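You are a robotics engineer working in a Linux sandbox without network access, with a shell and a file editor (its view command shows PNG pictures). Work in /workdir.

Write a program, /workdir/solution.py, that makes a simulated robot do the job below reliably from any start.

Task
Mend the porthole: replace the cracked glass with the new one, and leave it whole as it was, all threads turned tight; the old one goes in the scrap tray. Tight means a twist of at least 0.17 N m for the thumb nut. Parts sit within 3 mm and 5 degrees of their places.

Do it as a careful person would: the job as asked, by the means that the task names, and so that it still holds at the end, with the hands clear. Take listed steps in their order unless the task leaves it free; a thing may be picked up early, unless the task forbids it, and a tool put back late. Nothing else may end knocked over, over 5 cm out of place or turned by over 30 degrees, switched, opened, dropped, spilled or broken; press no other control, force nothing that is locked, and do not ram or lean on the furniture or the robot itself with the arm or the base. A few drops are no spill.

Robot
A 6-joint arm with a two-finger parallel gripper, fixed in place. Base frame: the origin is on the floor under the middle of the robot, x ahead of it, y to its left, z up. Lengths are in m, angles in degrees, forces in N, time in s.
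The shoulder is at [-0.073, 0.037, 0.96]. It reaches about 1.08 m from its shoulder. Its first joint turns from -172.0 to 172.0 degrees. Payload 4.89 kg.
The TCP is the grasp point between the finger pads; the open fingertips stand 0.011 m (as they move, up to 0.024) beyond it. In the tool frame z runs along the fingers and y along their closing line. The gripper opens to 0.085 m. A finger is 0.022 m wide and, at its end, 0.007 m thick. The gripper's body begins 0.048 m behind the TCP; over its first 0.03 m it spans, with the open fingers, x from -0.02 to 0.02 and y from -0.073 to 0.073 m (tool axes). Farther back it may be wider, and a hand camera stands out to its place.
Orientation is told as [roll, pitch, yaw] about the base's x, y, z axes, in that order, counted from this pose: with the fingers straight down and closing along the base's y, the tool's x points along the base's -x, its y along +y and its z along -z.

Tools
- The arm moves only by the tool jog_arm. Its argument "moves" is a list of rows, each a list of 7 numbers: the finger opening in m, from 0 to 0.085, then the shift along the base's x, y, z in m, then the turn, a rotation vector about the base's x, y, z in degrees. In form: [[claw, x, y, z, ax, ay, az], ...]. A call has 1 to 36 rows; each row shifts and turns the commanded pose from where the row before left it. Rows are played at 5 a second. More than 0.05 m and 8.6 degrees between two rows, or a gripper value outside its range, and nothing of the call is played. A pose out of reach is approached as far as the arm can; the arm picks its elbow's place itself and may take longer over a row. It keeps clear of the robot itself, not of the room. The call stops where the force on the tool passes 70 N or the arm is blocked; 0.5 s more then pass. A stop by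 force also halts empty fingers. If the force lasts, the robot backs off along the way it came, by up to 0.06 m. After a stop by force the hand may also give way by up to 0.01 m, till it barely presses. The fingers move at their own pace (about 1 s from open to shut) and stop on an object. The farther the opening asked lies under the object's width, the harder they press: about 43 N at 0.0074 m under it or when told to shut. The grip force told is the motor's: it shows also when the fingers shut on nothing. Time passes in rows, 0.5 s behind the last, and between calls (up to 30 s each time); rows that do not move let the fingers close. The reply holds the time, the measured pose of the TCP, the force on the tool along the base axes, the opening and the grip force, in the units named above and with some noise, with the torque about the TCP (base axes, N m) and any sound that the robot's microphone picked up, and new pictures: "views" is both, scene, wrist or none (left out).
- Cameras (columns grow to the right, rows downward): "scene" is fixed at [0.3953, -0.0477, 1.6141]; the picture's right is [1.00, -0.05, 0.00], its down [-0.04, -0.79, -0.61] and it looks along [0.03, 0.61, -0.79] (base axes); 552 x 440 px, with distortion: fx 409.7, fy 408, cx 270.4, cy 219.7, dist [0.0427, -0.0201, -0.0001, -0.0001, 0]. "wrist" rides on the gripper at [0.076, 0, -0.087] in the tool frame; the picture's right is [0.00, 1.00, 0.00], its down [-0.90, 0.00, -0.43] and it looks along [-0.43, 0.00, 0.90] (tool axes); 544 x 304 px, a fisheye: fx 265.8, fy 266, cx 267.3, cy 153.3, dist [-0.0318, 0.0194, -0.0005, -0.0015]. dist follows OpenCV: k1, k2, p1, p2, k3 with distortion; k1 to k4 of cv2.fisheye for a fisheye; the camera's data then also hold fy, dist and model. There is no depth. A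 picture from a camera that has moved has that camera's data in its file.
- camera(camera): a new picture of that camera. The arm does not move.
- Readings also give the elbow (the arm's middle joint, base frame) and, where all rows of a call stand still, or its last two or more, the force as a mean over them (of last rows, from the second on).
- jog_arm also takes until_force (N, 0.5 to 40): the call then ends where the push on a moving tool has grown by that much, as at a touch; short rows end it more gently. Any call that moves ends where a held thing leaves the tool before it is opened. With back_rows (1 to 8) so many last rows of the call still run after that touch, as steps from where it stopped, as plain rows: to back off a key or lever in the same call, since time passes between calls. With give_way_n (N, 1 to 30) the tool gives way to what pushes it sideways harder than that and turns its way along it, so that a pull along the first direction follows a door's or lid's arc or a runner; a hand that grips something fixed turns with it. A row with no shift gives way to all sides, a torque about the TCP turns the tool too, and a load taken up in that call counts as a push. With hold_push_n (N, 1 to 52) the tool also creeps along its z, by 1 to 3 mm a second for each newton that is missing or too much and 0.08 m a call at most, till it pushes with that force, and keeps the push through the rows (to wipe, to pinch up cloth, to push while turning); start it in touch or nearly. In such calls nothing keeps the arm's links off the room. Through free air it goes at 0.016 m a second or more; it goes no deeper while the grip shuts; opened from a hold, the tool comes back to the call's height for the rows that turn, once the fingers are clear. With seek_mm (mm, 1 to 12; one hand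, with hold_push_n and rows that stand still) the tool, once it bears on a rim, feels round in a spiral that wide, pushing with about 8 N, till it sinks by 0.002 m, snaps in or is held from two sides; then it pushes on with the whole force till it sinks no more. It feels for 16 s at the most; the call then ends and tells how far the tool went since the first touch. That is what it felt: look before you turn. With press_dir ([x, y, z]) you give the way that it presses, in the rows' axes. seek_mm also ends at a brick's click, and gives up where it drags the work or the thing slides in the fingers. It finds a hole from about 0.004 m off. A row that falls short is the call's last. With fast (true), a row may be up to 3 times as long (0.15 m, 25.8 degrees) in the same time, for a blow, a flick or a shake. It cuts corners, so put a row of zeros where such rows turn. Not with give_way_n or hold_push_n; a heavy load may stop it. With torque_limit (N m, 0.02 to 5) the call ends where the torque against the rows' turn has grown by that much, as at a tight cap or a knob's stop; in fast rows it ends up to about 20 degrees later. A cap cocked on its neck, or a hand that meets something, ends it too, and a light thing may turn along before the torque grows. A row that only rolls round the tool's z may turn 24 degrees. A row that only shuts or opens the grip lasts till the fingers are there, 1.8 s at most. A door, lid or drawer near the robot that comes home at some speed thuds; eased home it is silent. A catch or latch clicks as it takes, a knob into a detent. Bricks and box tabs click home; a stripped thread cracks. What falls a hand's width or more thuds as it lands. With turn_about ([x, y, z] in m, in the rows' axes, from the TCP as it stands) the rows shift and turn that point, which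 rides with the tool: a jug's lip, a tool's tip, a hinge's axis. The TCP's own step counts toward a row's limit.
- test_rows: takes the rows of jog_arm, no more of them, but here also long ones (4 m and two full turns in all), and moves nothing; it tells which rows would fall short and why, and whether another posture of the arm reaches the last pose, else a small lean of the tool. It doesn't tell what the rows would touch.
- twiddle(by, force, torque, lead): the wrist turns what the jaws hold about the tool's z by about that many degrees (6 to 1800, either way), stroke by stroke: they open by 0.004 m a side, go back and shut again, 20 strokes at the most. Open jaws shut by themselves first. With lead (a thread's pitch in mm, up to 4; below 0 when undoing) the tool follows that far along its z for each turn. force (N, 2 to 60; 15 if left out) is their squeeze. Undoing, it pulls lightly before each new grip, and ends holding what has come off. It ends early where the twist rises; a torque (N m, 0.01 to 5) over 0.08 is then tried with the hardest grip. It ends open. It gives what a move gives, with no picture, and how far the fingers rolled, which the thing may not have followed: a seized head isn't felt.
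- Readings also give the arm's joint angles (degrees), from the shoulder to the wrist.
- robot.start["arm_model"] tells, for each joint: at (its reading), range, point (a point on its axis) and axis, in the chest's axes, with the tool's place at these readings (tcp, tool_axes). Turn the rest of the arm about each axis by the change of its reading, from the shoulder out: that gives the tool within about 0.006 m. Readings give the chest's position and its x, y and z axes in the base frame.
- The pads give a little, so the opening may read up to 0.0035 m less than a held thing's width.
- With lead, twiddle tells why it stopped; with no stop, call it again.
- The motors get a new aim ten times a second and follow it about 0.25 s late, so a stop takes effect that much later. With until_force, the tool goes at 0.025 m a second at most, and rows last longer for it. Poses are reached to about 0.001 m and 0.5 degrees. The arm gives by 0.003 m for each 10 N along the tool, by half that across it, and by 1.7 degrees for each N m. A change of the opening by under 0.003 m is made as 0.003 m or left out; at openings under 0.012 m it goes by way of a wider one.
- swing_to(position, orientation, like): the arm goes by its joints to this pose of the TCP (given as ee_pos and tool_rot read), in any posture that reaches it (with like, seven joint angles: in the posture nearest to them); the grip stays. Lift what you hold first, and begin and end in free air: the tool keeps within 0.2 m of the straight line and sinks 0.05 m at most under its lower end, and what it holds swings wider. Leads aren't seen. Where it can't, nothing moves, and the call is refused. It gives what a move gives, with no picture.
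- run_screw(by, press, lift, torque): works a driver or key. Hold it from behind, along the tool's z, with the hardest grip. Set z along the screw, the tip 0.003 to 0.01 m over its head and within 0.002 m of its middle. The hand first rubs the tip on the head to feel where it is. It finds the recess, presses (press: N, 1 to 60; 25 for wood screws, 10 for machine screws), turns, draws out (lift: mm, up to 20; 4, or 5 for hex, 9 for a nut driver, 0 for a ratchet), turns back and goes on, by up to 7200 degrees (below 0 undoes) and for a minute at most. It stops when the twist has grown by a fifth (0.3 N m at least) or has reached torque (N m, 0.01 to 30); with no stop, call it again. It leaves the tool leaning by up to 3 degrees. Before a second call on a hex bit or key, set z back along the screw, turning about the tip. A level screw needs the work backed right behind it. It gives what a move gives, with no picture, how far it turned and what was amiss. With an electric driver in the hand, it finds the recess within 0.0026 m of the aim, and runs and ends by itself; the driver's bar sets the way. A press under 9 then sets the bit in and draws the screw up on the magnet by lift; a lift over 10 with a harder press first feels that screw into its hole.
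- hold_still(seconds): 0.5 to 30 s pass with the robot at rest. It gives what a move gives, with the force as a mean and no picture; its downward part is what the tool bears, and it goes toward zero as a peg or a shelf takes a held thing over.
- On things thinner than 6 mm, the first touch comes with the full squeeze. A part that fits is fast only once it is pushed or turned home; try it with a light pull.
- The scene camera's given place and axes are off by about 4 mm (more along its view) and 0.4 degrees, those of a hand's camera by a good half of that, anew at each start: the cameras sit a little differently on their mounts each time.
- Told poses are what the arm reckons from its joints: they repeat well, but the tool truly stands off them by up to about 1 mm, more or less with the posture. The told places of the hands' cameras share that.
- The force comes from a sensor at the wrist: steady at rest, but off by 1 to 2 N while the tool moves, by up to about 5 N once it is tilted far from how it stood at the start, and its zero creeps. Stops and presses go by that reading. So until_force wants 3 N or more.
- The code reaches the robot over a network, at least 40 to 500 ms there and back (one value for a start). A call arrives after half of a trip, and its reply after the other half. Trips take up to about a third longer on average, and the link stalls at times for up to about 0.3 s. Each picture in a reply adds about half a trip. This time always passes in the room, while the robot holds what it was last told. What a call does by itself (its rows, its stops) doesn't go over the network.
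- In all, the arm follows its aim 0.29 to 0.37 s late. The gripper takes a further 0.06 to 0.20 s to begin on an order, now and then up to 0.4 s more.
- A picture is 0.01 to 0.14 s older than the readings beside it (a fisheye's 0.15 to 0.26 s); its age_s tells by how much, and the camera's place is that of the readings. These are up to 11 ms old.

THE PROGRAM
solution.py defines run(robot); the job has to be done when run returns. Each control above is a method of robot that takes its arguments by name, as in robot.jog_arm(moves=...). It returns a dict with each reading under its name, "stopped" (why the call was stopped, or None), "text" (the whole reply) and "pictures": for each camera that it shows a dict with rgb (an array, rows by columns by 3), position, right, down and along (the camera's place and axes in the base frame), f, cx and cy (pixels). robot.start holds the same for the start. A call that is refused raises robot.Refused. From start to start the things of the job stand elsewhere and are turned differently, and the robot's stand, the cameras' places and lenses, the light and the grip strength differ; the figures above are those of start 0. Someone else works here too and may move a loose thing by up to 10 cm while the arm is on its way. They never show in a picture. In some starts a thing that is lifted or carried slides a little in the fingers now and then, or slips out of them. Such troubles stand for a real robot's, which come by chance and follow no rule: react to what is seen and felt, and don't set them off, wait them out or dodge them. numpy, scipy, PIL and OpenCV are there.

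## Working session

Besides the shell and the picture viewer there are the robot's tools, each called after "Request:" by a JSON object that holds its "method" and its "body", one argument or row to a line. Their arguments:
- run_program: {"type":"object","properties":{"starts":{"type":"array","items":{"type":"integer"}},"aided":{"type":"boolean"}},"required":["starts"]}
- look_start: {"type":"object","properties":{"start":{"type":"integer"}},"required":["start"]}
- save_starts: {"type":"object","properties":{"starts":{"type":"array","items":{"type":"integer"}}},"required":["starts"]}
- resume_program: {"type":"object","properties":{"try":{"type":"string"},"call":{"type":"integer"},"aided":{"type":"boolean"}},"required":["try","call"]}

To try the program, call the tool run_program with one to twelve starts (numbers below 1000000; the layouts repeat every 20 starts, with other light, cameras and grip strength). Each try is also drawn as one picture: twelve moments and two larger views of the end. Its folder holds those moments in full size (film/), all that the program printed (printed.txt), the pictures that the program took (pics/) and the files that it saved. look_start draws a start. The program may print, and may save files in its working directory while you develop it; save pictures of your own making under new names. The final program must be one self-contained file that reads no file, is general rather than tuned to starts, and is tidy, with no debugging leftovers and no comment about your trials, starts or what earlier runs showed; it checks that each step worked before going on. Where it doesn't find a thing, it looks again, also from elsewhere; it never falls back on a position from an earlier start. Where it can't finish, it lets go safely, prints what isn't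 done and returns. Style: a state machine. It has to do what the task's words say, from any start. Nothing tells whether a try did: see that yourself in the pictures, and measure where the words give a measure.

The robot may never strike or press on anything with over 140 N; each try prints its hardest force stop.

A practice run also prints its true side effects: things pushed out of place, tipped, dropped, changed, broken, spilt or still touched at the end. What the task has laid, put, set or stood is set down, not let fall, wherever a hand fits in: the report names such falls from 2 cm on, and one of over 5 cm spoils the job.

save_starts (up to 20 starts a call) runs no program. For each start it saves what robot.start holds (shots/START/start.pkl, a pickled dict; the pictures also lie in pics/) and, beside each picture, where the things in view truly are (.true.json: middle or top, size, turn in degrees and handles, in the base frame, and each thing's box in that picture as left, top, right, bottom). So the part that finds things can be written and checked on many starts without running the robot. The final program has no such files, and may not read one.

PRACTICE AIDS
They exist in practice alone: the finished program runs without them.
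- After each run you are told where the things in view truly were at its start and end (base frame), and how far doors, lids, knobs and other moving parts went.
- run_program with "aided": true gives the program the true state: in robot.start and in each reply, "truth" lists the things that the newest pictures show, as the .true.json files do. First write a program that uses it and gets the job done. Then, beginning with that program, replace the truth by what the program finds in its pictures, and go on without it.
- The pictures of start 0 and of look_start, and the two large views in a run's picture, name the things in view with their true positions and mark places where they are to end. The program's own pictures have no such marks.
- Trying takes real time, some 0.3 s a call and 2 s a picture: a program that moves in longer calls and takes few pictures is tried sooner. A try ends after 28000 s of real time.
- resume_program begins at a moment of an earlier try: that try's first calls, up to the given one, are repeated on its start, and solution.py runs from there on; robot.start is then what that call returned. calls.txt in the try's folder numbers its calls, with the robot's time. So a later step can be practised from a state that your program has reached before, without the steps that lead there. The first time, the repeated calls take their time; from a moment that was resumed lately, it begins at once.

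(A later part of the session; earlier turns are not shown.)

```bash
cd /workdir; for s in 329 330 331 332 333; do echo "=== $s"; grep "^PROF COUNT\|^PROF.* nut from\|^PROF twiddle\|^##" runs/022_start$s/log.txt | cut -c1-330; done; ls runs/022_start331
```

```text
=== 329
PROF COUNT start [-129, -130, -130] frame -100.0 t=890
PROF COUNT level [-35, -34, -45] frame -100.0 t=928
PROF COUNT _push [34, 26, -15] frame -100.0 t=969
PROF COUNT _push [51, 38, -15] frame -100.0 t=1011
PROF COUNT _push [52, 38, -14] frame -100.0 t=1052
PROF COUNT _push [51, 38, -17] frame -100.0 t=1092
PROF COUNT _push [51, 38, -16] frame -100.0 t=1132
PROF COUNT _push [52, 40, -14] frame -100.0 t=1173
PROF COUNT _push [52, 40, -14] frame -100.0 t=1213
PROF COUNT _push [53, 40, -13] frame -100.0 t=1254
PROF first nut from 2031 to 2001: -7 -18 -18 -15 -10 -8 Fz 1.0
PROF first nut from 2001 to 2050: 12 16 12 20 32 41 34 23 13 4 Fz 0.2
PROF second nut from 2030 to 2001: -11 -14 -6 -21 -40 -36 Fz -0.2
PROF second nut from 2001 to 2050: 22 44 40 27 18 13 8 30 39 32 Fz 0.9
PROF third nut from 2030 to 2000: -2 -3 -4 -5 -4 -4 Fz 0.2
PROF third nut from 2000 to 2050: 2 4 5 6 6 18 33 24 13 6 Fz 0.0
PROF COUNT tested [53, 38, -15] frame -100.0 t=1333
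PROF COUNT level [-35, -18, -37] frame -100.0 t=1370
PROF COUNT level [-35, -36, -37] frame -100.0 t=1384
PROF COUNT _pull [33, 28, -14] frame -100.0 t=1424
PROF COUNT _pull [53, 38, -13] frame -100.0 t=1464
PROF COUNT _pull [54, 40, -13] frame -100.0 t=1505
PROF COUNT _pull [54, 40, -13] frame -100.0 t=1545
PROF COUNT _pull [54, 40, -13] frame -100.0 t=1585
PROF COUNT _pull [54, 40, -12] frame -100.0 t=1625
PROF COUNT _pull [55, 40, -11] frame -100.0 t=1665
PROF first nut from 2050 to 2021: -9 -17 -10 -9 -11 -7 Fz 0.4
PROF first nut from 2021 to 2070: 11 16 15 22 26 44 33 27 18 6 Fz 0.2
PROF second nut from 2050 to 2021: -4 -14 -5 -26 -37 -39 Fz 0.4
PROF second nut from 2021 to 2069: 20 36 35 30 20 10 13 36 40 33 Fz 0.4
PROF third nut from 2050 to 2020: -3 -8 -4 -4 -3 -3 Fz 0.3
PROF third nut from 2020 to 2070: 4 5 7 6 8 43 37 28 20 14 Fz 0.4
PROF COUNT tested [54, 36, -10] frame -100.0 t=1746
## t=1746 Done: the porthole has its new glass and is tight; the old glass is in the tray.
=== 330
PROF COUNT start [-129, -130, -130] frame -96.0 t=972
PROF COUNT level [-35, -35, -36] frame -96.0 t=1017
PROF COUNT _normal [25, 23, -23] frame -96.0 t=1060
PROF COUNT _normal [63, 34, -22] frame -96.0 t=1102
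PROF first nut from 2031 to 2001: -22 -25 -18 -29 -19 -12 Fz 0.6
PROF first nut from 2001 to 2050: 20 29 32 26 20 12 14 32 39 44 Fz -0.6
PROF second nut from 2030 to 2001: -21 -18 -11 -7 -29 -39 Fz -0.6
PROF second nut from 2001 to 2050: 26 42 35 26 20 11 20 39 39 30 Fz -0.6
PROF third nut from 2030 to 2001: -3 -1 -3 -2 -1 -7 Fz -0.8
PROF third nut from 2001 to 2050: 3 1 2 2 3 7 10 9 24 39 Fz -0.3
PROF COUNT tested [67, 33, -21] frame -96.0 t=1198
PROF COUNT _relieve [79, 21, -23] frame -96.0 t=1400
PROF COUNT _relieve [81, 20, -22] frame -96.0 t=1605
PROF COUNT _relieve [82, 19, -22] frame -96.0 t=1808
PROF COUNT _relieve [82, 19, -21] frame -96.0 t=2014
PROF first nut from 2050 to 2021: -32 -44 -34 -33 -27 -18 Fz 0.6
PROF first nut from 2021 to 2070: 19 29 34 40 45 38 27 20 12 16 Fz -0.3
PROF second nut from 2050 to 2020: 4 -26 -26 -21 -20 -14 Fz 0.0
PROF second nut from 2020 to 2069: 19 25 28 33 38 37 30 21 14 12 Fz -0.4
PROF third nut from 2050 to 2020: -1 -3 -4 -3 -2 -2 Fz -0.3
PROF third nut from 2020 to 2069: 1 1 3 3 6 10 20 12 13 31 Fz -0.2
PROF COUNT tested [74, 18, -21] frame -97.0 t=2109
## t=2109 Done: the porthole has its new glass and is tight; the old glass is in the tray.
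=== 331
## t=632 fit nuts: the fingers did not close on the first nut
## t=803 fit nuts: the held part slipped out of the fingers
PROF COUNT start [-129, -130, -129] frame -91.0 t=1048
PROF COUNT level [-35, -35, -34] frame -91.0 t=1088
PROF COUNT _pull [35, 26, 36] frame -91.0 t=1130
PROF COUNT _pull [58, 26, 106] frame -91.0 t=1172
PROF COUNT _pull [77, 27, 177] frame -91.0 t=1214
PROF COUNT _pull [78, 27, 185] frame -91.0 t=1254
PROF COUNT _pull [77, 27, 226] frame -92.0 t=1297
PROF COUNT _pull [78, 27, 227] frame -92.0 t=1339
PROF COUNT _pull [78, 27, 227] frame -92.0 t=1380
PROF COUNT _pull [78, 27, 228] frame -92.0 t=1422
PROF first nut from 2031 to 2001: -6 -14 -6 -26 -41 -32 Fz 0.5
PROF first nut from 2001 to 2050: 22 36 32 27 20 14 13 31 38 32 Fz -0.1
PROF second nut from 2030 to 2001: -28 -32 -21 -22 -17 -14 Fz -0.1
PROF second nut from 2001 to 2050: 17 22 27 33 38 39 33 29 21 12 Fz 0.1
PROF third nut from 2031 to 2001: 0 -5 -11 -7 -5 -2 Fz 0.0
PROF third nut from 2001 to 2050: 4 4 7 10 13 16 21 37 34 26 Fz 0.0
PROF COUNT tested [74, 26, 228] frame -92.0 t=1506
PROF COUNT level [65, -21, 88] frame -92.0 t=1547
PROF COUNT level [-33, -35, -35] frame -92.0 t=1587
PROF twiddle fingers rolled: 70.0 | strokes: 2
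PROF twiddle fingers rolled: 70.0 | strokes: 2
PROF twiddle fingers rolled: 70.0 | strokes: 2
PROF COUNT _twid [37, 26, 35] frame -92.0 t=1639
PROF twiddle fingers rolled: 70.0 | strokes: 2
PROF twiddle fingers rolled: 70.0 | strokes: 2
PROF twiddle fingers rolled: 70.0 | strokes: 2
PROF COUNT _twid [75, 27, 105] frame -92.0 t=1694
PROF twiddle fingers rolled: 70.0 | strokes: 2
PROF twiddle fingers rolled: 70.0 | strokes: 2
PROF twiddle fingers rolled: 70.0 | strokes: 2
PROF COUNT _twid [76, 27, 173] frame -92.0 t=1749
PROF twiddle fingers rolled: 70.0 | strokes: 2
PROF twiddle fingers rolled: 70.0 | strokes: 2
PROF twiddle fingers rolled: 70.0 | strokes: 2
PROF COUNT _twid [77, 28, 182] frame -92.0 t=1804
PROF twiddle fingers rolled: 70.0 | strokes: 2
PROF twiddle fingers rolled: 70.0 | strokes: 2
PROF twiddle fingers rolled: 70.0 | strokes: 2
PROF COUNT _twid [77, 29, 183] frame -92.0 t=1858
PROF twiddle fingers rolled: 70.0 | strokes: 2
PROF twiddle fingers rolled: 70.0 | strokes: 2
PROF twiddle fingers rolled: 70.0 | strokes: 2
PROF COUNT _twid [78, 29, 185] frame -92.0 t=1913
PROF first nut from 2050 to 2020: -9 -15 -7 -24 -38 -35 Fz -0.6
PROF first nut from 2020 to 2069: 19 33 32 22 18 9 16 30 33 26 Fz -0.9
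PROF second nut from 2050 to 2020: -19 -29 -23 -17 -16 -13 Fz 1.7
PROF second nut from 2020 to 2070: 17 20 27 32 31 31 33 32 21 18 Fz -0.8
PROF third nut from 2050 to 2020: -2 -3 -3 -3 -2 -3 Fz 2.2
PROF third nut from 2020 to 2070: 5 4 4 3 3 7 21 17 9 14 Fz -0.6
PROF COUNT tested [74, 27, 183] frame -92.0 t=1998
## t=1998 Done: the porthole has its new glass and is tight; the old glass is in the tray.
=== 332
PROF COUNT start [-130, -130, -130] frame -85.0 t=864
PROF COUNT level [-35, -35, -35] frame -85.0 t=901
PROF twiddle fingers rolled: 70.0 | strokes: 2
PROF twiddle fingers rolled: 70.0 | strokes: 2
PROF twiddle fingers rolled: 70.0 | strokes: 2
PROF COUNT _twid [30, 25, 0] frame -85.0 t=954
PROF twiddle fingers rolled: 70.0 | strokes: 2
PROF twiddle fingers rolled: 70.0 | strokes: 2
PROF twiddle fingers rolled: 70.0 | strokes: 2
PROF COUNT _twid [63, 33, 13] frame -85.0 t=1007
PROF twiddle fingers rolled: 70.0 | strokes: 2
PROF twiddle fingers rolled: 70.0 | strokes: 2
PROF twiddle fingers rolled: 70.0 | strokes: 2
PROF COUNT _twid [73, 33, 13] frame -86.0 t=1060
PROF twiddle fingers rolled: 70.0 | strokes: 2
PROF twiddle fingers rolled: 70.0 | strokes: 2
PROF twiddle fingers rolled: 70.0 | strokes: 2
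PROF COUNT _twid [75, 34, 14] frame -86.0 t=1112
PROF twiddle fingers rolled: 70.0 | strokes: 2
PROF twiddle fingers rolled: 70.0 | strokes: 2
PROF twiddle fingers rolled: 70.0 | strokes: 2
PROF COUNT _twid [75, 35, 14] frame -86.0 t=1165
PROF twiddle fingers rolled: 70.0 | strokes: 2
PROF twiddle fingers rolled: 70.0 | strokes: 2
PROF twiddle fingers rolled: 70.0 | strokes: 2
PROF COUNT _twid [75, 36, 14] frame -86.0 t=1216
PROF twiddle fingers rolled: 70.0 | strokes: 2
PROF twiddle fingers rolled: 70.0 | strokes: 2
PROF twiddle fingers rolled: 70.0 | strokes: 2
PROF COUNT _twid [76, 38, 14] frame -86.0 t=1271
PROF first nut from 2030 to 2000: -11 -24 -40 -35 -29 -33 Fz 1.5
PROF first nut from 2000 to 2049: 29 45 48 47 41 34 24 15 28 47 Fz 1.2
PROF second nut from 2030 to 2000: -16 -39 -46 -38 -29 -22 Fz 0.5
PROF second nut from 2000 to 2050: 38 30 19 18 41 45 40 30 22 14 Fz 1.0
PROF third nut from 2030 to 2000: -16 -21 -24 -19 -15 -6 Fz 1.5
PROF third nut from 2000 to 2049: 18 20 29 34 51 43 36 27 16 34 Fz 1.2
PROF COUNT tested [71, 37, 13] frame -86.0 t=1346
PROF COUNT level [41, -10, -32] frame -86.0 t=1384
PROF COUNT level [-35, -35, -34] frame -86.0 t=1409
PROF COUNT _normal [25, 24, 13] frame -86.0 t=1444
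PROF COUNT _normal [72, 25, 14] frame -86.0 t=1480
PROF COUNT _normal [77, 25, 14] frame -86.0 t=1515
PROF COUNT _normal [77, 25, 14] frame -86.0 t=1550
PROF COUNT _normal [77, 30, 14] frame -86.0 t=1586
PROF COUNT _normal [77, 30, 15] frame -86.0 t=1622
PROF COUNT _normal [77, 30, 15] frame -86.0 t=1659
PROF COUNT _normal [77, 31, 15] frame -86.0 t=1694
PROF first nut from 2049 to 2020: 3 -32 -51 -44 -40 -30 Fz 2.1
PROF first nut from 2020 to 2068: 27 41 47 50 45 36 28 19 20 40 Fz 2.0
PROF second nut from 2050 to 2020: -4 -15 -35 -46 -45 -33 Fz 2.5
PROF second nut from 2020 to 2069: 27 45 50 44 36 28 18 16 36 45 Fz 1.7
PROF third nut from 2049 to 2020: -2 -25 -24 -20 -16 -11 Fz 2.1
PROF third nut from 2020 to 2069: 16 21 26 26 47 42 33 26 13 22 Fz 2.2
PROF COUNT tested [73, 26, 15] frame -86.0 t=1769
## t=1769 Done: the porthole has its new glass and is tight; the old glass is in the tray.
=== 333
PROF COUNT start [-130, -130, -129] frame -98.0 t=885
PROF COUNT level [-35, -36, -35] frame -98.0 t=924
PROF COUNT _normal [13, 23, 18] frame -98.0 t=961
PROF COUNT _normal [15, 30, 29] frame -98.0 t=997
PROF first nut from 2030 to 2000: -2 -3 -2 -2 -2 -6 Fz 1.1
PROF first nut from 2000 to 2050: 3 3 2 3 3 16 31 32 25 23 Fz 0.6
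PROF second nut from 2030 to 2001: -12 -15 -31 -33 -26 -27 Fz 1.8
PROF second nut from 2001 to 2050: 20 33 37 39 30 24 16 4 20 36 Fz 1.1
PROF third nut from 2031 to 2001: -34 -30 -23 -15 -15 -12 Fz 3.7
PROF third nut from 2001 to 2050: 14 16 20 26 32 33 30 27 18 14 Fz 1.2
PROF COUNT tested [15, 27, 27] frame -98.0 t=1075
PROF COUNT _relieve [18, 26, 31] frame -98.0 t=1239
PROF COUNT _relieve [19, 38, 27] frame -98.0 t=1408
PROF COUNT _relieve [22, 40, 25] frame -98.0 t=1577
PROF COUNT _relieve [64, 28, 29] frame -98.0 t=1746
PROF first nut from 2050 to 2020: -8 -17 -13 -13 -8 -10 Fz 0.6
PROF first nut from 2020 to 2069: 12 15 18 21 35 32 26 17 10 17 Fz 0.5
PROF second nut from 2050 to 2020: -12 -5 -20 -29 -19 -20 Fz 1.2
PROF second nut from 2020 to 2069: 15 7 15 31 26 21 14 9 13 30 Fz 0.8
PROF third nut from 2050 to 2021: -30 -33 -22 -20 -13 -14 Fz 0.9
PROF third nut from 2021 to 2070: 17 20 24 26 31 37 30 23 16 10 Fz 1.1
PROF COUNT tested [64, 28, 25] frame -98.0 t=1823
## t=1823 Done: the porthole has its new glass and is tight; the old glass is in the tray.
000.pkl
001.pkl
002.pkl
003.pkl
004.pkl
005.pkl
006.pkl
007.pkl
008.pkl
009.pkl
010.pkl
011.pkl
012.pkl
013.pkl
014.pkl
015.pkl
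016.pkl
017.pkl
018.pkl
019.pkl
020.pkl
021.pkl
022.pkl
023.pkl
024.pkl
025.pkl
026.pkl
027.pkl
028.pkl
029.pkl
030.pkl
031.pkl
032.pkl
033.pkl
034.pkl
035.pkl
036.pkl
037.pkl
038.pkl
039.pkl
040.pkl
041.pkl
042.pkl
043.pkl
044.pkl
045.pkl
046.pkl
047.pkl
048.pkl
049.pkl
050.pkl
051.pkl
052.pkl
053.pkl
054.pkl
055.pkl
056.pkl
057.pkl
058.pkl
059.pkl
060.pkl
061.pkl
062.pkl
063.pkl
064.pkl
065.pkl
066.pkl
067.pkl
068.pkl
069.pkl
070.pkl
071.pkl
072.pkl
073.pkl
074.pkl
075.pkl
076.pkl
077.pkl
078.pkl
079.pkl
080.pkl
081.pkl
082.pkl
083.pkl
084.pkl
085.pkl
086.pkl
087.pkl
088.pkl
089.pkl
090.pkl
091.pkl
092.pkl
093.pkl
094.pkl
095.pkl
096.pkl
097.pkl
098.pkl
099.pkl
100.pkl
101.pkl
102.pkl
103.pkl
104.pkl
105.pkl
calls.txt
film
film.png
log.txt
map1.pk
map2.pk
pics
printed.txt
solution.py
state105.pk
state107.pk
state11.pk
state117.pk
state119.pk
state130.pk
state133.pk
state150.pk
state167.pk
state184.pk
state193.pk
state230.pk
state241.pk
state255.pk
state283.pk
state311.pk
state36.pk
state38.pk
state6.pk
state63.pk
state65.pk
state90.pk
state92.pk
```

```bash
cd /workdir; cat src/f_job.py
```

```text
# ---------------------------------------------------------------------------------------------
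# Turning the nuts
# ---------------------------------------------------------------------------------------------
THREAD = 6.0        # turns that a nut makes from its seat to the end of the stud's thread
PITCH = 0.001
SHORT = 0.36        # turns short of their seats from which the nuts are tightened by rounds
TIGHT = 0.17        # twist that the task asks for, in N m
FIRM = 0.30         # twist up to which the nuts are turned
LOOSE_GRIP = 0.033  # opening at which the fingers swing round a nut without touching it


class Spanner:
    """Turns nuts on their studs in strokes of the wrist, and counts the turns."""

    def __init__(self, arm, bench):
        self.arm, self.bench = arm, bench
        self.turns_out = {nut: 0.0 for nut in bench.nuts}
        self.idle = 0.0     # what the wrist reads as twist while the fingers touch nothing

    def hand_at(self, nut):
        """The hand's pose for turning a nut, at the present yaw."""
        place = apply(self.bench.frame.where @ nut.seat, nut.grip) + self.turns_out[nut] * PITCH * UP
        return pose(place, yaw_of(self.arm.aim))

    def go_to(self, nut, wrist):
        """Brings the open fingers round a nut, with the wrist at that angle."""
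        arm = self.arm
        arm.opening = LOOSE_GRIP
        arm.move(*self.bench.travel(raised(self.hand_at(nut), 0.024)))
        arm.roll_wrist(wrist)
        if arm.feel(self.hand_at(nut), 6, 0.003):
            raise Mishap("the fingers met something on their way to the %s" % nut.name)
        self.idle += (arm.reading["wrist_torque"][2] - self.idle) / 2

    def swing_back(self, wrist):
        self.arm.opening = LOOSE_GRIP
        self.arm.play(self.arm.still() + self.arm.roll_rows(self.arm.wrist - wrist))

    def stroke(self, nut, angle, step=ROLL_STEP, **guards):
        """Grips a nut and turns it by an angle (below 0 tightens). Tells whether torque ended that."""
        arm, wrist = self.arm, self.arm.wrist
        rows = []
        if arm.opening != nut.squeeze:
            rows = arm.rows([self.hand_at(nut)], 0.004)
            arm.opening = nut.squeeze
            rows += arm.still()
        stopped = arm.play(rows + arm.roll_rows(angle, step, PITCH * angle / 360), **guards)
        if abs(arm.width - nut.width) > 0.003:
            nut.fitted = False
            raise Mishap("the %s is not on its stud" % nut.name)
        self.turns_out[nut] = float(np.clip(self.turns_out[nut] + (wrist - arm.wrist) / 360, 0, THREAD))
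        return stopped

    def comes_off(self):
        """Tries the gripped nut with a light pull."""
        return not self.arm.feel(raised(self.arm.aim, 0.004), 5)

    def let_go(self):
        self.arm.set_fingers(LOOSE_GRIP)
        self.arm.move(raised(self.arm.aim, 0.024))

    def undo(self, nut):
        """Turns a nut till it comes off; it is then in the fingers."""
        self.go_to(nut, WRIST_LIMIT)
        for _ in range(12):
            self.stroke(nut, self.arm.wrist + WRIST_LIMIT)
            if self.turns_out[nut] > THREAD - 0.8 and self.comes_off():
                self.turns_out[nut] = THREAD
                return
            self.swing_back(WRIST_LIMIT)
        raise Mishap("the %s does not come off" % nut.name)

    def catches(self, nut):
        """Gives a nut on the end of its stud the first strokes. Tells whether it then holds."""
        self.stroke(nut, self.arm.wrist - WRIST_LIMIT, torque_limit=0.2)
        return not self.comes_off()

    def run_down(self, nut):
        """Turns a nut down to a little short of its seat."""
        for _ in range(12):
            if self.is_down(nut):
                return
            self.swing_back(-WRIST_LIMIT)
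            angle = min(2 * WRIST_LIMIT, 360 * (self.turns_out[nut] - SHORT))
            self.stroke(nut, -angle, torque_limit=0.3)
        raise Mishap("the %s is stuck on its thread" % nut.name)

    def is_down(self, nut):
        return self.turns_out[nut] < SHORT + 0.03

    def strain(self, nut, angle, limit):
        """Turns a nut by an angle in small steps, or till it resists with the limit. Tells the
        greatest twist that was felt."""
        way, most = np.sign(angle), 0.0
        for _ in range(int(abs(angle) / 5)):
            self.stroke(nut, 5 * way)
            most = max(most, -way * (self.arm.reading["wrist_torque"][2] - self.idle))
            if most > limit:
                break
        return most

    def tighten(self, nut, angle):
        """Turns a nut on by up to that angle. Tells whether it is then firm."""
        self.go_to(nut, 0)
        twist = self.strain(nut, -angle, FIRM)
        self.let_go()
        return twist > FIRM - 0.04

    def loosen(self, nut, angle):
        self.go_to(nut, 0)
        self.stroke(nut, angle)
        self.let_go()

    def holds(self, nut):
        """Tries whether it takes the asked twist to start a nut back, and then makes it firm."""
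        self.go_to(nut, 0)
        back = self.strain(nut, 20, TIGHT + 0.02)
        forth = self.strain(nut, -60, FIRM)
        self.let_go()
        return back > TIGHT and forth > FIRM - 0.04


# ---------------------------------------------------------------------------------------------
# The job, as a state machine. Each state looks, does one step, checks it and names the next
# state. After a mishap the hand is freed, and the same state starts again from what it then sees.
# ---------------------------------------------------------------------------------------------
TIME_LIMIT = 5000
STEP_LIMIT = 200
STEPS = ("find porthole", "find new glass", "find tray", "remove nuts", "remove guard",
         "remove bezel", "remove gasket", "scrap old glass", "fit new glass", "fit gasket",
         "fit bezel", "fit guard", "fit nuts", "tighten nuts", "test nuts")


def title(state):
    return state.__name__.replace("_", " ")


class Job:
    def __init__(self, robot):
        self.arm = Arm(robot)
        self.bench = Bench(self.arm)
        self.handler = Handler(self.arm, self.bench)
        self.spanner = Spanner(self.arm, self.bench)
        self.mishaps = (Mishap, robot.Refused)
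        self.to_remove = list(self.bench.nuts)
        self.pending = None     # the last state that was entered, other than recover

    def run(self, state):
        for _ in range(STEP_LIMIT):
            if state != self.recover:
                self.pending = state
            if state is None or self.arm.reading["time"] > TIME_LIMIT:
                break
            try:
                state = state()
            except self.mishaps as mishap:
                print("%s: %s" % (title(state), mishap))
                if isinstance(mishap, Dropped):
                    self.handler.part_with()
                state = self.recover
        self.finish()

    def finish(self):
        if self.pending is None:
            print("Done: the porthole has its new glass and is tight; the old glass is in the tray.")
        else:
            print("Not done: " + ", ".join(STEPS[STEPS.index(title(self.pending)):]))
        try:
            self.free_hand()
            self.arm.move(raised(self.arm.aim, max(0.0, TABLE + 0.2 - self.arm.aim[2, 3])))
        except self.mishaps as mishap:
            print("The hand is not clear: %s" % mishap)

    def free_hand(self):
        """Ends with the fingers empty and drawn back; a part in them is set down first."""
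        handler = self.handler
        if handler.held is not None:
            try:
                handler.lift()
                handler.park()
                return
            except Dropped:
                handler.part_with()
            except Mishap:
                if handler.held is not None:
                    self.arm.feel(raised(self.arm.aim, -0.1), 4)
        handler.release()

    def put_aside(self, part):
        """One step towards having a part lie flat beside the frame. Tells whether it does."""
        self.bench.look_at(part)
        if self.bench.lies_aside(part):
            return True
        if isinstance(part, Nut) and part.fitted:
            self.spanner.undo(part)
            self.handler.held, self.handler.grip, part.fitted = part, pose(-np.array(part.grip)), False
            self.handler.lift()
        else:
            self.handler.take(part)
        self.handler.park()
        return False

    def fit(self, part, tolerance):
        """Takes a part that has just been looked at, and sets it on its seat."""
        self.handler.take(part)
        if self.handler.insert(part.seat, tolerance, yaw_of(self.bench.frame.where)) < -0.003:
            raise Mishap("the %s finds nothing to rest on" % part.name)
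        self.handler.release()
        self.bench.confirm_seat(part)

    # -- States ----------------------------------------------------------------------------------
    def recover(self):
        self.free_hand()
        if self.bench.surveys:
            self.bench.check(self.bench.frame)
        return self.pending

    def find_porthole(self):
        self.bench.discover()
        self.bench.calibrate()
        return self.find_new_glass

    def find_new_glass(self):
        self.bench.locate(self.bench.new_glass)
        return self.find_tray

    def find_tray(self):
        if self.bench.tray.where is None:
            self.bench.survey()
        if self.bench.tray.where is None:
            raise Mishap("the scrap tray is not to be found")
        return self.remove_nuts

    def remove_nuts(self):
        if self.put_aside(self.to_remove[0]):
            self.to_remove.pop(0)
        return self.remove_nuts if self.to_remove else self.remove_guard

    def remove_guard(self):
        if self.bench.guard.fitted:
            self.bench.survey()
        return self.remove_bezel if self.put_aside(self.bench.guard) else self.remove_guard

    def remove_bezel(self):
        if not self.put_aside(self.bench.bezel):
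            return self.remove_bezel
        self.bench.gasket.fitted = False
        if not self.bench.gasket_clings():
            return self.remove_gasket
        self.bench.gasket.where = None
        return self.scrap_old_glass

    def remove_gasket(self):
        return self.scrap_old_glass if self.put_aside(self.bench.gasket) else self.remove_gasket

    def scrap_old_glass(self):
        bench, handler = self.bench, self.handler
        glass, tray = bench.old_glass, bench.tray
        bench.check(tray)
        bench.look_at(glass)
        inside = np.linalg.inv(tray.where) @ glass.where
        if np.all(np.abs(inside[:3, 3]) < (0.04, 0.045, 0.012)):
            glass.holder, glass.seat, glass.fitted = tray, inside, True
            return self.fit_new_glass
        handler.take(glass)
        middle = tray.where[:3, 3] + tray.floor * UP
        options = [(50 * inward + abs(pitch) / 8,
                    handler.resting(middle - polar(inward, yaw), yaw, pitch))
                   for yaw in yaw_of(tray.where) + np.arange(0, 360, 90)
                   for inward in (0, 0.012, 0.022) for pitch in (0, -8, -15)]
        handler.set_down(handler.choose(options, glass))
        return self.scrap_old_glass

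    def fit_new_glass(self):
        self.bench.look_at(self.bench.new_glass)
        self.fit(self.bench.new_glass, 0.0022)
        return self.fit_bezel if self.bench.gasket.where is None else self.fit_gasket

    def fit_gasket(self):
        self.bench.look_at(self.bench.gasket)
        self.fit(self.bench.gasket, 0.0025)
        return self.fit_bezel

    def fit_bezel(self):
        bench = self.bench
        if not self.put_aside(bench.bezel):
            return self.fit_bezel
        if not bench.gasket.fitted and not bench.gasket_clings():
            return self.fit_gasket
        self.fit(bench.bezel, 0.003)
        bench.gasket.fitted = True
        return self.fit_guard

    def fit_guard(self):
        self.bench.look_at(self.bench.guard)
        self.fit(self.bench.guard, 0.003)
        return self.fit_nuts

    def fit_nuts(self):
        arm, bench, handler, spanner = self.arm, self.bench, self.handler, self.spanner
        nut = next((nut for nut in bench.nuts if not (nut.fitted and spanner.is_down(nut))), None)
        if nut is None:
            return self.tighten_nuts
        bench.look_at(nut)
        if nut.fitted:
            spanner.go_to(nut, -WRIST_LIMIT)
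        elif tilt_of(nut.where) > 1:
            handler.take(nut)
            handler.park()
            return self.fit_nuts
        else:
            handler.take(nut)
            start = raised(nut.seat, THREAD * PITCH)
            handler.insert(start, 0.0018, arm.heading(apply(bench.frame.where, start[:3, 3])) + 155)
            spanner.turns_out[nut] = THREAD
        if spanner.turns_out[nut] > THREAD - 0.5 and not spanner.catches(nut):
            handler.held, handler.grip, nut.fitted = nut, pose(-np.array(nut.grip)), False
            raise Mishap("the thread of the %s did not catch" % nut.name)
        handler.held, nut.fitted = None, True
        spanner.run_down(nut)
        spanner.let_go()
        bench.check(bench.frame)
        return self.fit_nuts

    def tighten_nuts(self):
        """Goes round and round the nuts, so that the parts under them are not drawn askew."""
        for _ in range(15):
            if all([self.spanner.tighten(nut, 35) for nut in self.bench.nuts]):
                break
            self.bench.check(self.bench.frame)
        return self.test_nuts

    def test_nuts(self):
        """A nut that is only wedged gets room when the others are eased."""
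        sound = [nut for nut in self.bench.nuts if self.spanner.holds(nut)]
        if len(sound) == len(self.bench.nuts):
            return None
        self.bench.check(self.bench.frame)
        for nut in sound or self.bench.nuts:
            self.spanner.loosen(nut, 70)
        print("test nuts: %d of the nuts are tight" % len(sound))
        return self.tighten_nuts


def run(robot):
    job = Job(robot)
    job.run(job.find_porthole)
```

```bash
cd /workdir; sed -n 27,200p x_exp4.py | cut -c1-220; echo -----; sed -n 27,200p x_exp5.py | cut -c1-220; echo ----; cat runs/022_start333/printed.txt | tail -5; tail -3 runs/022_start333/calls.txt | cut -c1-200
```

```text
    h = handler.insert(start, 0.0018, arm.heading(apply(bench.frame.where, start[:3, 3])) + 155)
    spanner.turns_out[nut] = THREAD; _CNT[nut] = 0
    _log("PROF catches", nut.name, "%.1f" % (1000 * h), spanner.catches(nut))
    handler.held, nut.fitted = None, True
    spanner.run_down(nut); spanner.let_go(); bench.check(bench.frame)
def _seat(job, nut, more=1):
    for _ in range(more):
        hit = _prof(job, nut, -320, 5 if more == 1 else 10)
        if hit: _prof(job, nut, 20, 5, go=False); _prof(job, nut, -40, 5, go=False)
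        job.spanner.let_go(); _show(job, "seat")
        if hit: break
    job.spanner.turns_out[nut] = 0.0
def _aside(job, *parts):
    for part in parts:
        if part is job.bench.guard: job.bench.survey()
        while not job.put_aside(part): pass
def _refit(job, part):
    job.bench.look_at(part); job.fit(part, 0.003)

def _touch(job, local, tag, press=0):
    arm, b = job.arm, job.bench
    hand = pose(apply(b.frame.where, local) + finger_reach(0) * UP, yaw_of(b.frame.where))
    arm.opening = 0.0
    arm.move(*b.travel(raised(hand, 0.004)))
    f0 = arm.robot.hold_still(seconds=1)["ft_force"][2]; out = []
    for force in (3, 4) + ((press,) if press else ()):
        arm.feel(raised(arm.aim, -0.009 - 0.0004 * force), force, 0.0007 if force < 9 else 0.002)
        arm.reading = o = arm.robot.hold_still(seconds=1)
        out.append("%.1f@%.1f" % (1000 * (o["ee_pos"][2] - hand[2, 3]), o["ft_force"][2] - f0))
    arm.move(raised(hand, 0.02))
    _log("PROF touch", tag, *out)
    if press: _touch(job, local, tag + " after press")
_MODE = {0: "old", 1: "new", 2: "press", 3: "yaw", 6: "oldturned", 12: "new", 9: "press", 10: "yaw", 11: "old", 13: "new"}
def _after(name, fn, once=True):
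    f = getattr(Job, name)
    def g(self):
        r = f(self)
        if r is None or r.__name__ != name: r = fn(self) or r
        return r
    g.__name__ = name; setattr(Job, name, g)
def _P(): return 35 if _MODE[_layout()] == "press" else 0
KNOB, GLASS, RING = (0, 0, 0.076), (0, 0, 0.044), (0, 0, 0.056)
_after("find_tray", lambda j: _touch(j, KNOB, "knob tight"))
_after("remove_nuts", lambda j: _touch(j, KNOB, "knob loose"))
def _ring(j, tag, press=0): _touch(j, (-0.024, 0, 0.056), tag, press)
_after("remove_guard", lambda j: _ring(j, "bezel before"))
def _old(j):
    _touch(j, GLASS, "glass before"); b = j.bench
    if _MODE[_layout()].startswith("old"):
        while not j.put_aside(b.old_glass): pass
        b.new_glass, b.old_glass = b.old_glass, b.new_glass
        return j.fit_new_glass
_after("remove_bezel", _old)
def _fng(self):
    b, h = self.bench, self.handler; glass = b.new_glass; mode = _MODE[_layout()]
    b.look_at(glass)
    t = min([t for t in _ST["truth"] if "glass" in t["name"]], key=lambda t: np.linalg.norm(np.array(t["centre"]) - glass.where[:3, 3]))
    h.take(glass); yaw = yaw_of(b.frame.where)
    if mode in ("yaw", "old", "oldturned"):
        yaw += wrap(yaw_of(self.arm.aim) + (yaw - 90) - t["yaw"] - yaw, 180) + (20 if mode == "oldturned" else 0)
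    h.insert(glass.seat, 0.0022, yaw); h.release(); b.confirm_seat(glass)
    _log("PROF glass", mode, [(t["name"], t["centre"], t["yaw"]) for t in _ST["truth"] if "glass" in t["name"] or "frame" in t["name"]])
    _touch(self, GLASS, "glass after", _P())
    return self.fit_bezel
_fng.__name__ = "fit_new_glass"; Job.fit_new_glass = _fng
_after("fit_bezel", lambda j: _ring(j, "bezel after"))
def _guard(j):
    _touch(j, KNOB, "knob after", _P())
    for nut in j.bench.nuts: _thread(j, nut); _seat(j, nut)
    _touch(j, KNOB, "knob end"); _ST["stop"] = "fit_nuts"
_after("fit_guard", _guard)
TIME_LIMIT = 1500
-----
    h = handler.insert(start, 0.0018, arm.heading(apply(bench.frame.where, start[:3, 3])) + 155)
    spanner.turns_out[nut] = THREAD; _CNT[nut] = 0
    _log("PROF catches", nut.name, "%.1f" % (1000 * h), spanner.catches(nut))
    handler.held, nut.fitted = None, True
    spanner.run_down(nut); spanner.let_go(); bench.check(bench.frame)
def _seat(job, nut, more=1):
    for _ in range(more):
        hit = _prof(job, nut, -320, 5 if more == 1 else 10)
        if hit: _prof(job, nut, 20, 5, go=False); _prof(job, nut, -40, 5, go=False)
        job.spanner.let_go(); _show(job, "seat")
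        if hit: break
    job.spanner.turns_out[nut] = 0.0
def _aside(job, *parts):
    for part in parts:
        if part is job.bench.guard: job.bench.survey()
        while not job.put_aside(part): pass
def _refit(job, part):
    job.bench.look_at(part); job.fit(part, 0.003)

_MODE = {0: "noglass", 1: "noguard", 2: "alone", 6: "even", 9: "parked", 11: "glassonly", 12: "twiddle", 13: "alone", 10: "twiddle"}
def _after(name, fn):
    f = getattr(Job, name)
    def g(self):
        r = f(self)
        if r is None or r.__name__ != name: r = fn(self) or r
        return r
    g.__name__ = name; setattr(Job, name, g)
def _deep(job, nut, strokes, step=10):
    for _ in range(strokes):
        job.spanner.turns_out[nut] = 0.0
        nut.seat = pose(nut.seat[:3, 3] * (1, 1, 0) + (0, 0, 0.06 - max(0, _CNT[nut] - 2160) / 360000))
        _prof(job, nut, -320, step, limit=9); hit = max(_ST["tz"][-20:]) > 30
        if hit: _prof(job, nut, 30, 5, go=False, limit=9); _prof(job, nut, -45, 5, go=False, limit=9)
        job.spanner.let_go(); _show(job, "seat")
        if hit and max(_ST["tz"][-5:]) > 25: break
def _tw(job, nut, by):
    arm, sp = job.arm, job.spanner
    sp.go_to(nut, -100)
    arm.reading = o = arm.robot.twiddle(by=by, force=20, torque=0.3, lead=1); arm.aim = arm.hand
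    _log("PROF twiddle", nut.name, o["ee_pos"][2], o["text"].split("chest axes")[1].replace("\n", " | ")[50:]); sp.turns_out[nut] = 0.0; sp.let_go(); _show(job, "tw")
def fit_nuts(job):
    mode, nuts = _MODE[_layout()], job.bench.nuts
    if mode == "even":
        for nut in nuts:
            if not nut.fitted: _thread(job, nut)
        for total in (-100, -20, -20, -20, -20, -30, -30, -30, -45, -45):
            for nut in nuts: _prof(job, nut, total, 5, limit=9); job.spanner.let_go()
            _show(job, "round")
    elif mode == "twiddle":
        for nut in nuts:
            if not nut.fitted: _thread(job, nut); _tw(job, nut, 1500)
        for nut in nuts: _tw(job, nut, 500)
        for nut in nuts: _prof(job, nut, 40, 5, limit=9); job.spanner.let_go()
    else:
        _thread(job, nuts[0]); _deep(job, nuts[0], 6)
Job.fit_nuts = fit_nuts
def _old(j):
    if _MODE[_layout()] == "parked":
        while not j.put_aside(j.bench.old_glass): pass
        return j.fit_nuts
_after("remove_bezel", _old)
_after("scrap_old_glass", lambda j: j.fit_nuts if _MODE[_layout()] == "noglass" else None)
_after("fit_new_glass", lambda j: j.fit_nuts if _MODE[_layout()] == "glassonly" else None)
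_after("fit_bezel", lambda j: j.fit_nuts if _MODE[_layout()] == "noguard" else None)
TIME_LIMIT = 1100
----
cpu 40 1 notes; 1823 Done: the porthole has its new glass and is tight; the old g
894 1824.1 s jog_arm
895 1825.5 s jog_arm
896 1826.7 s jog_arm
```

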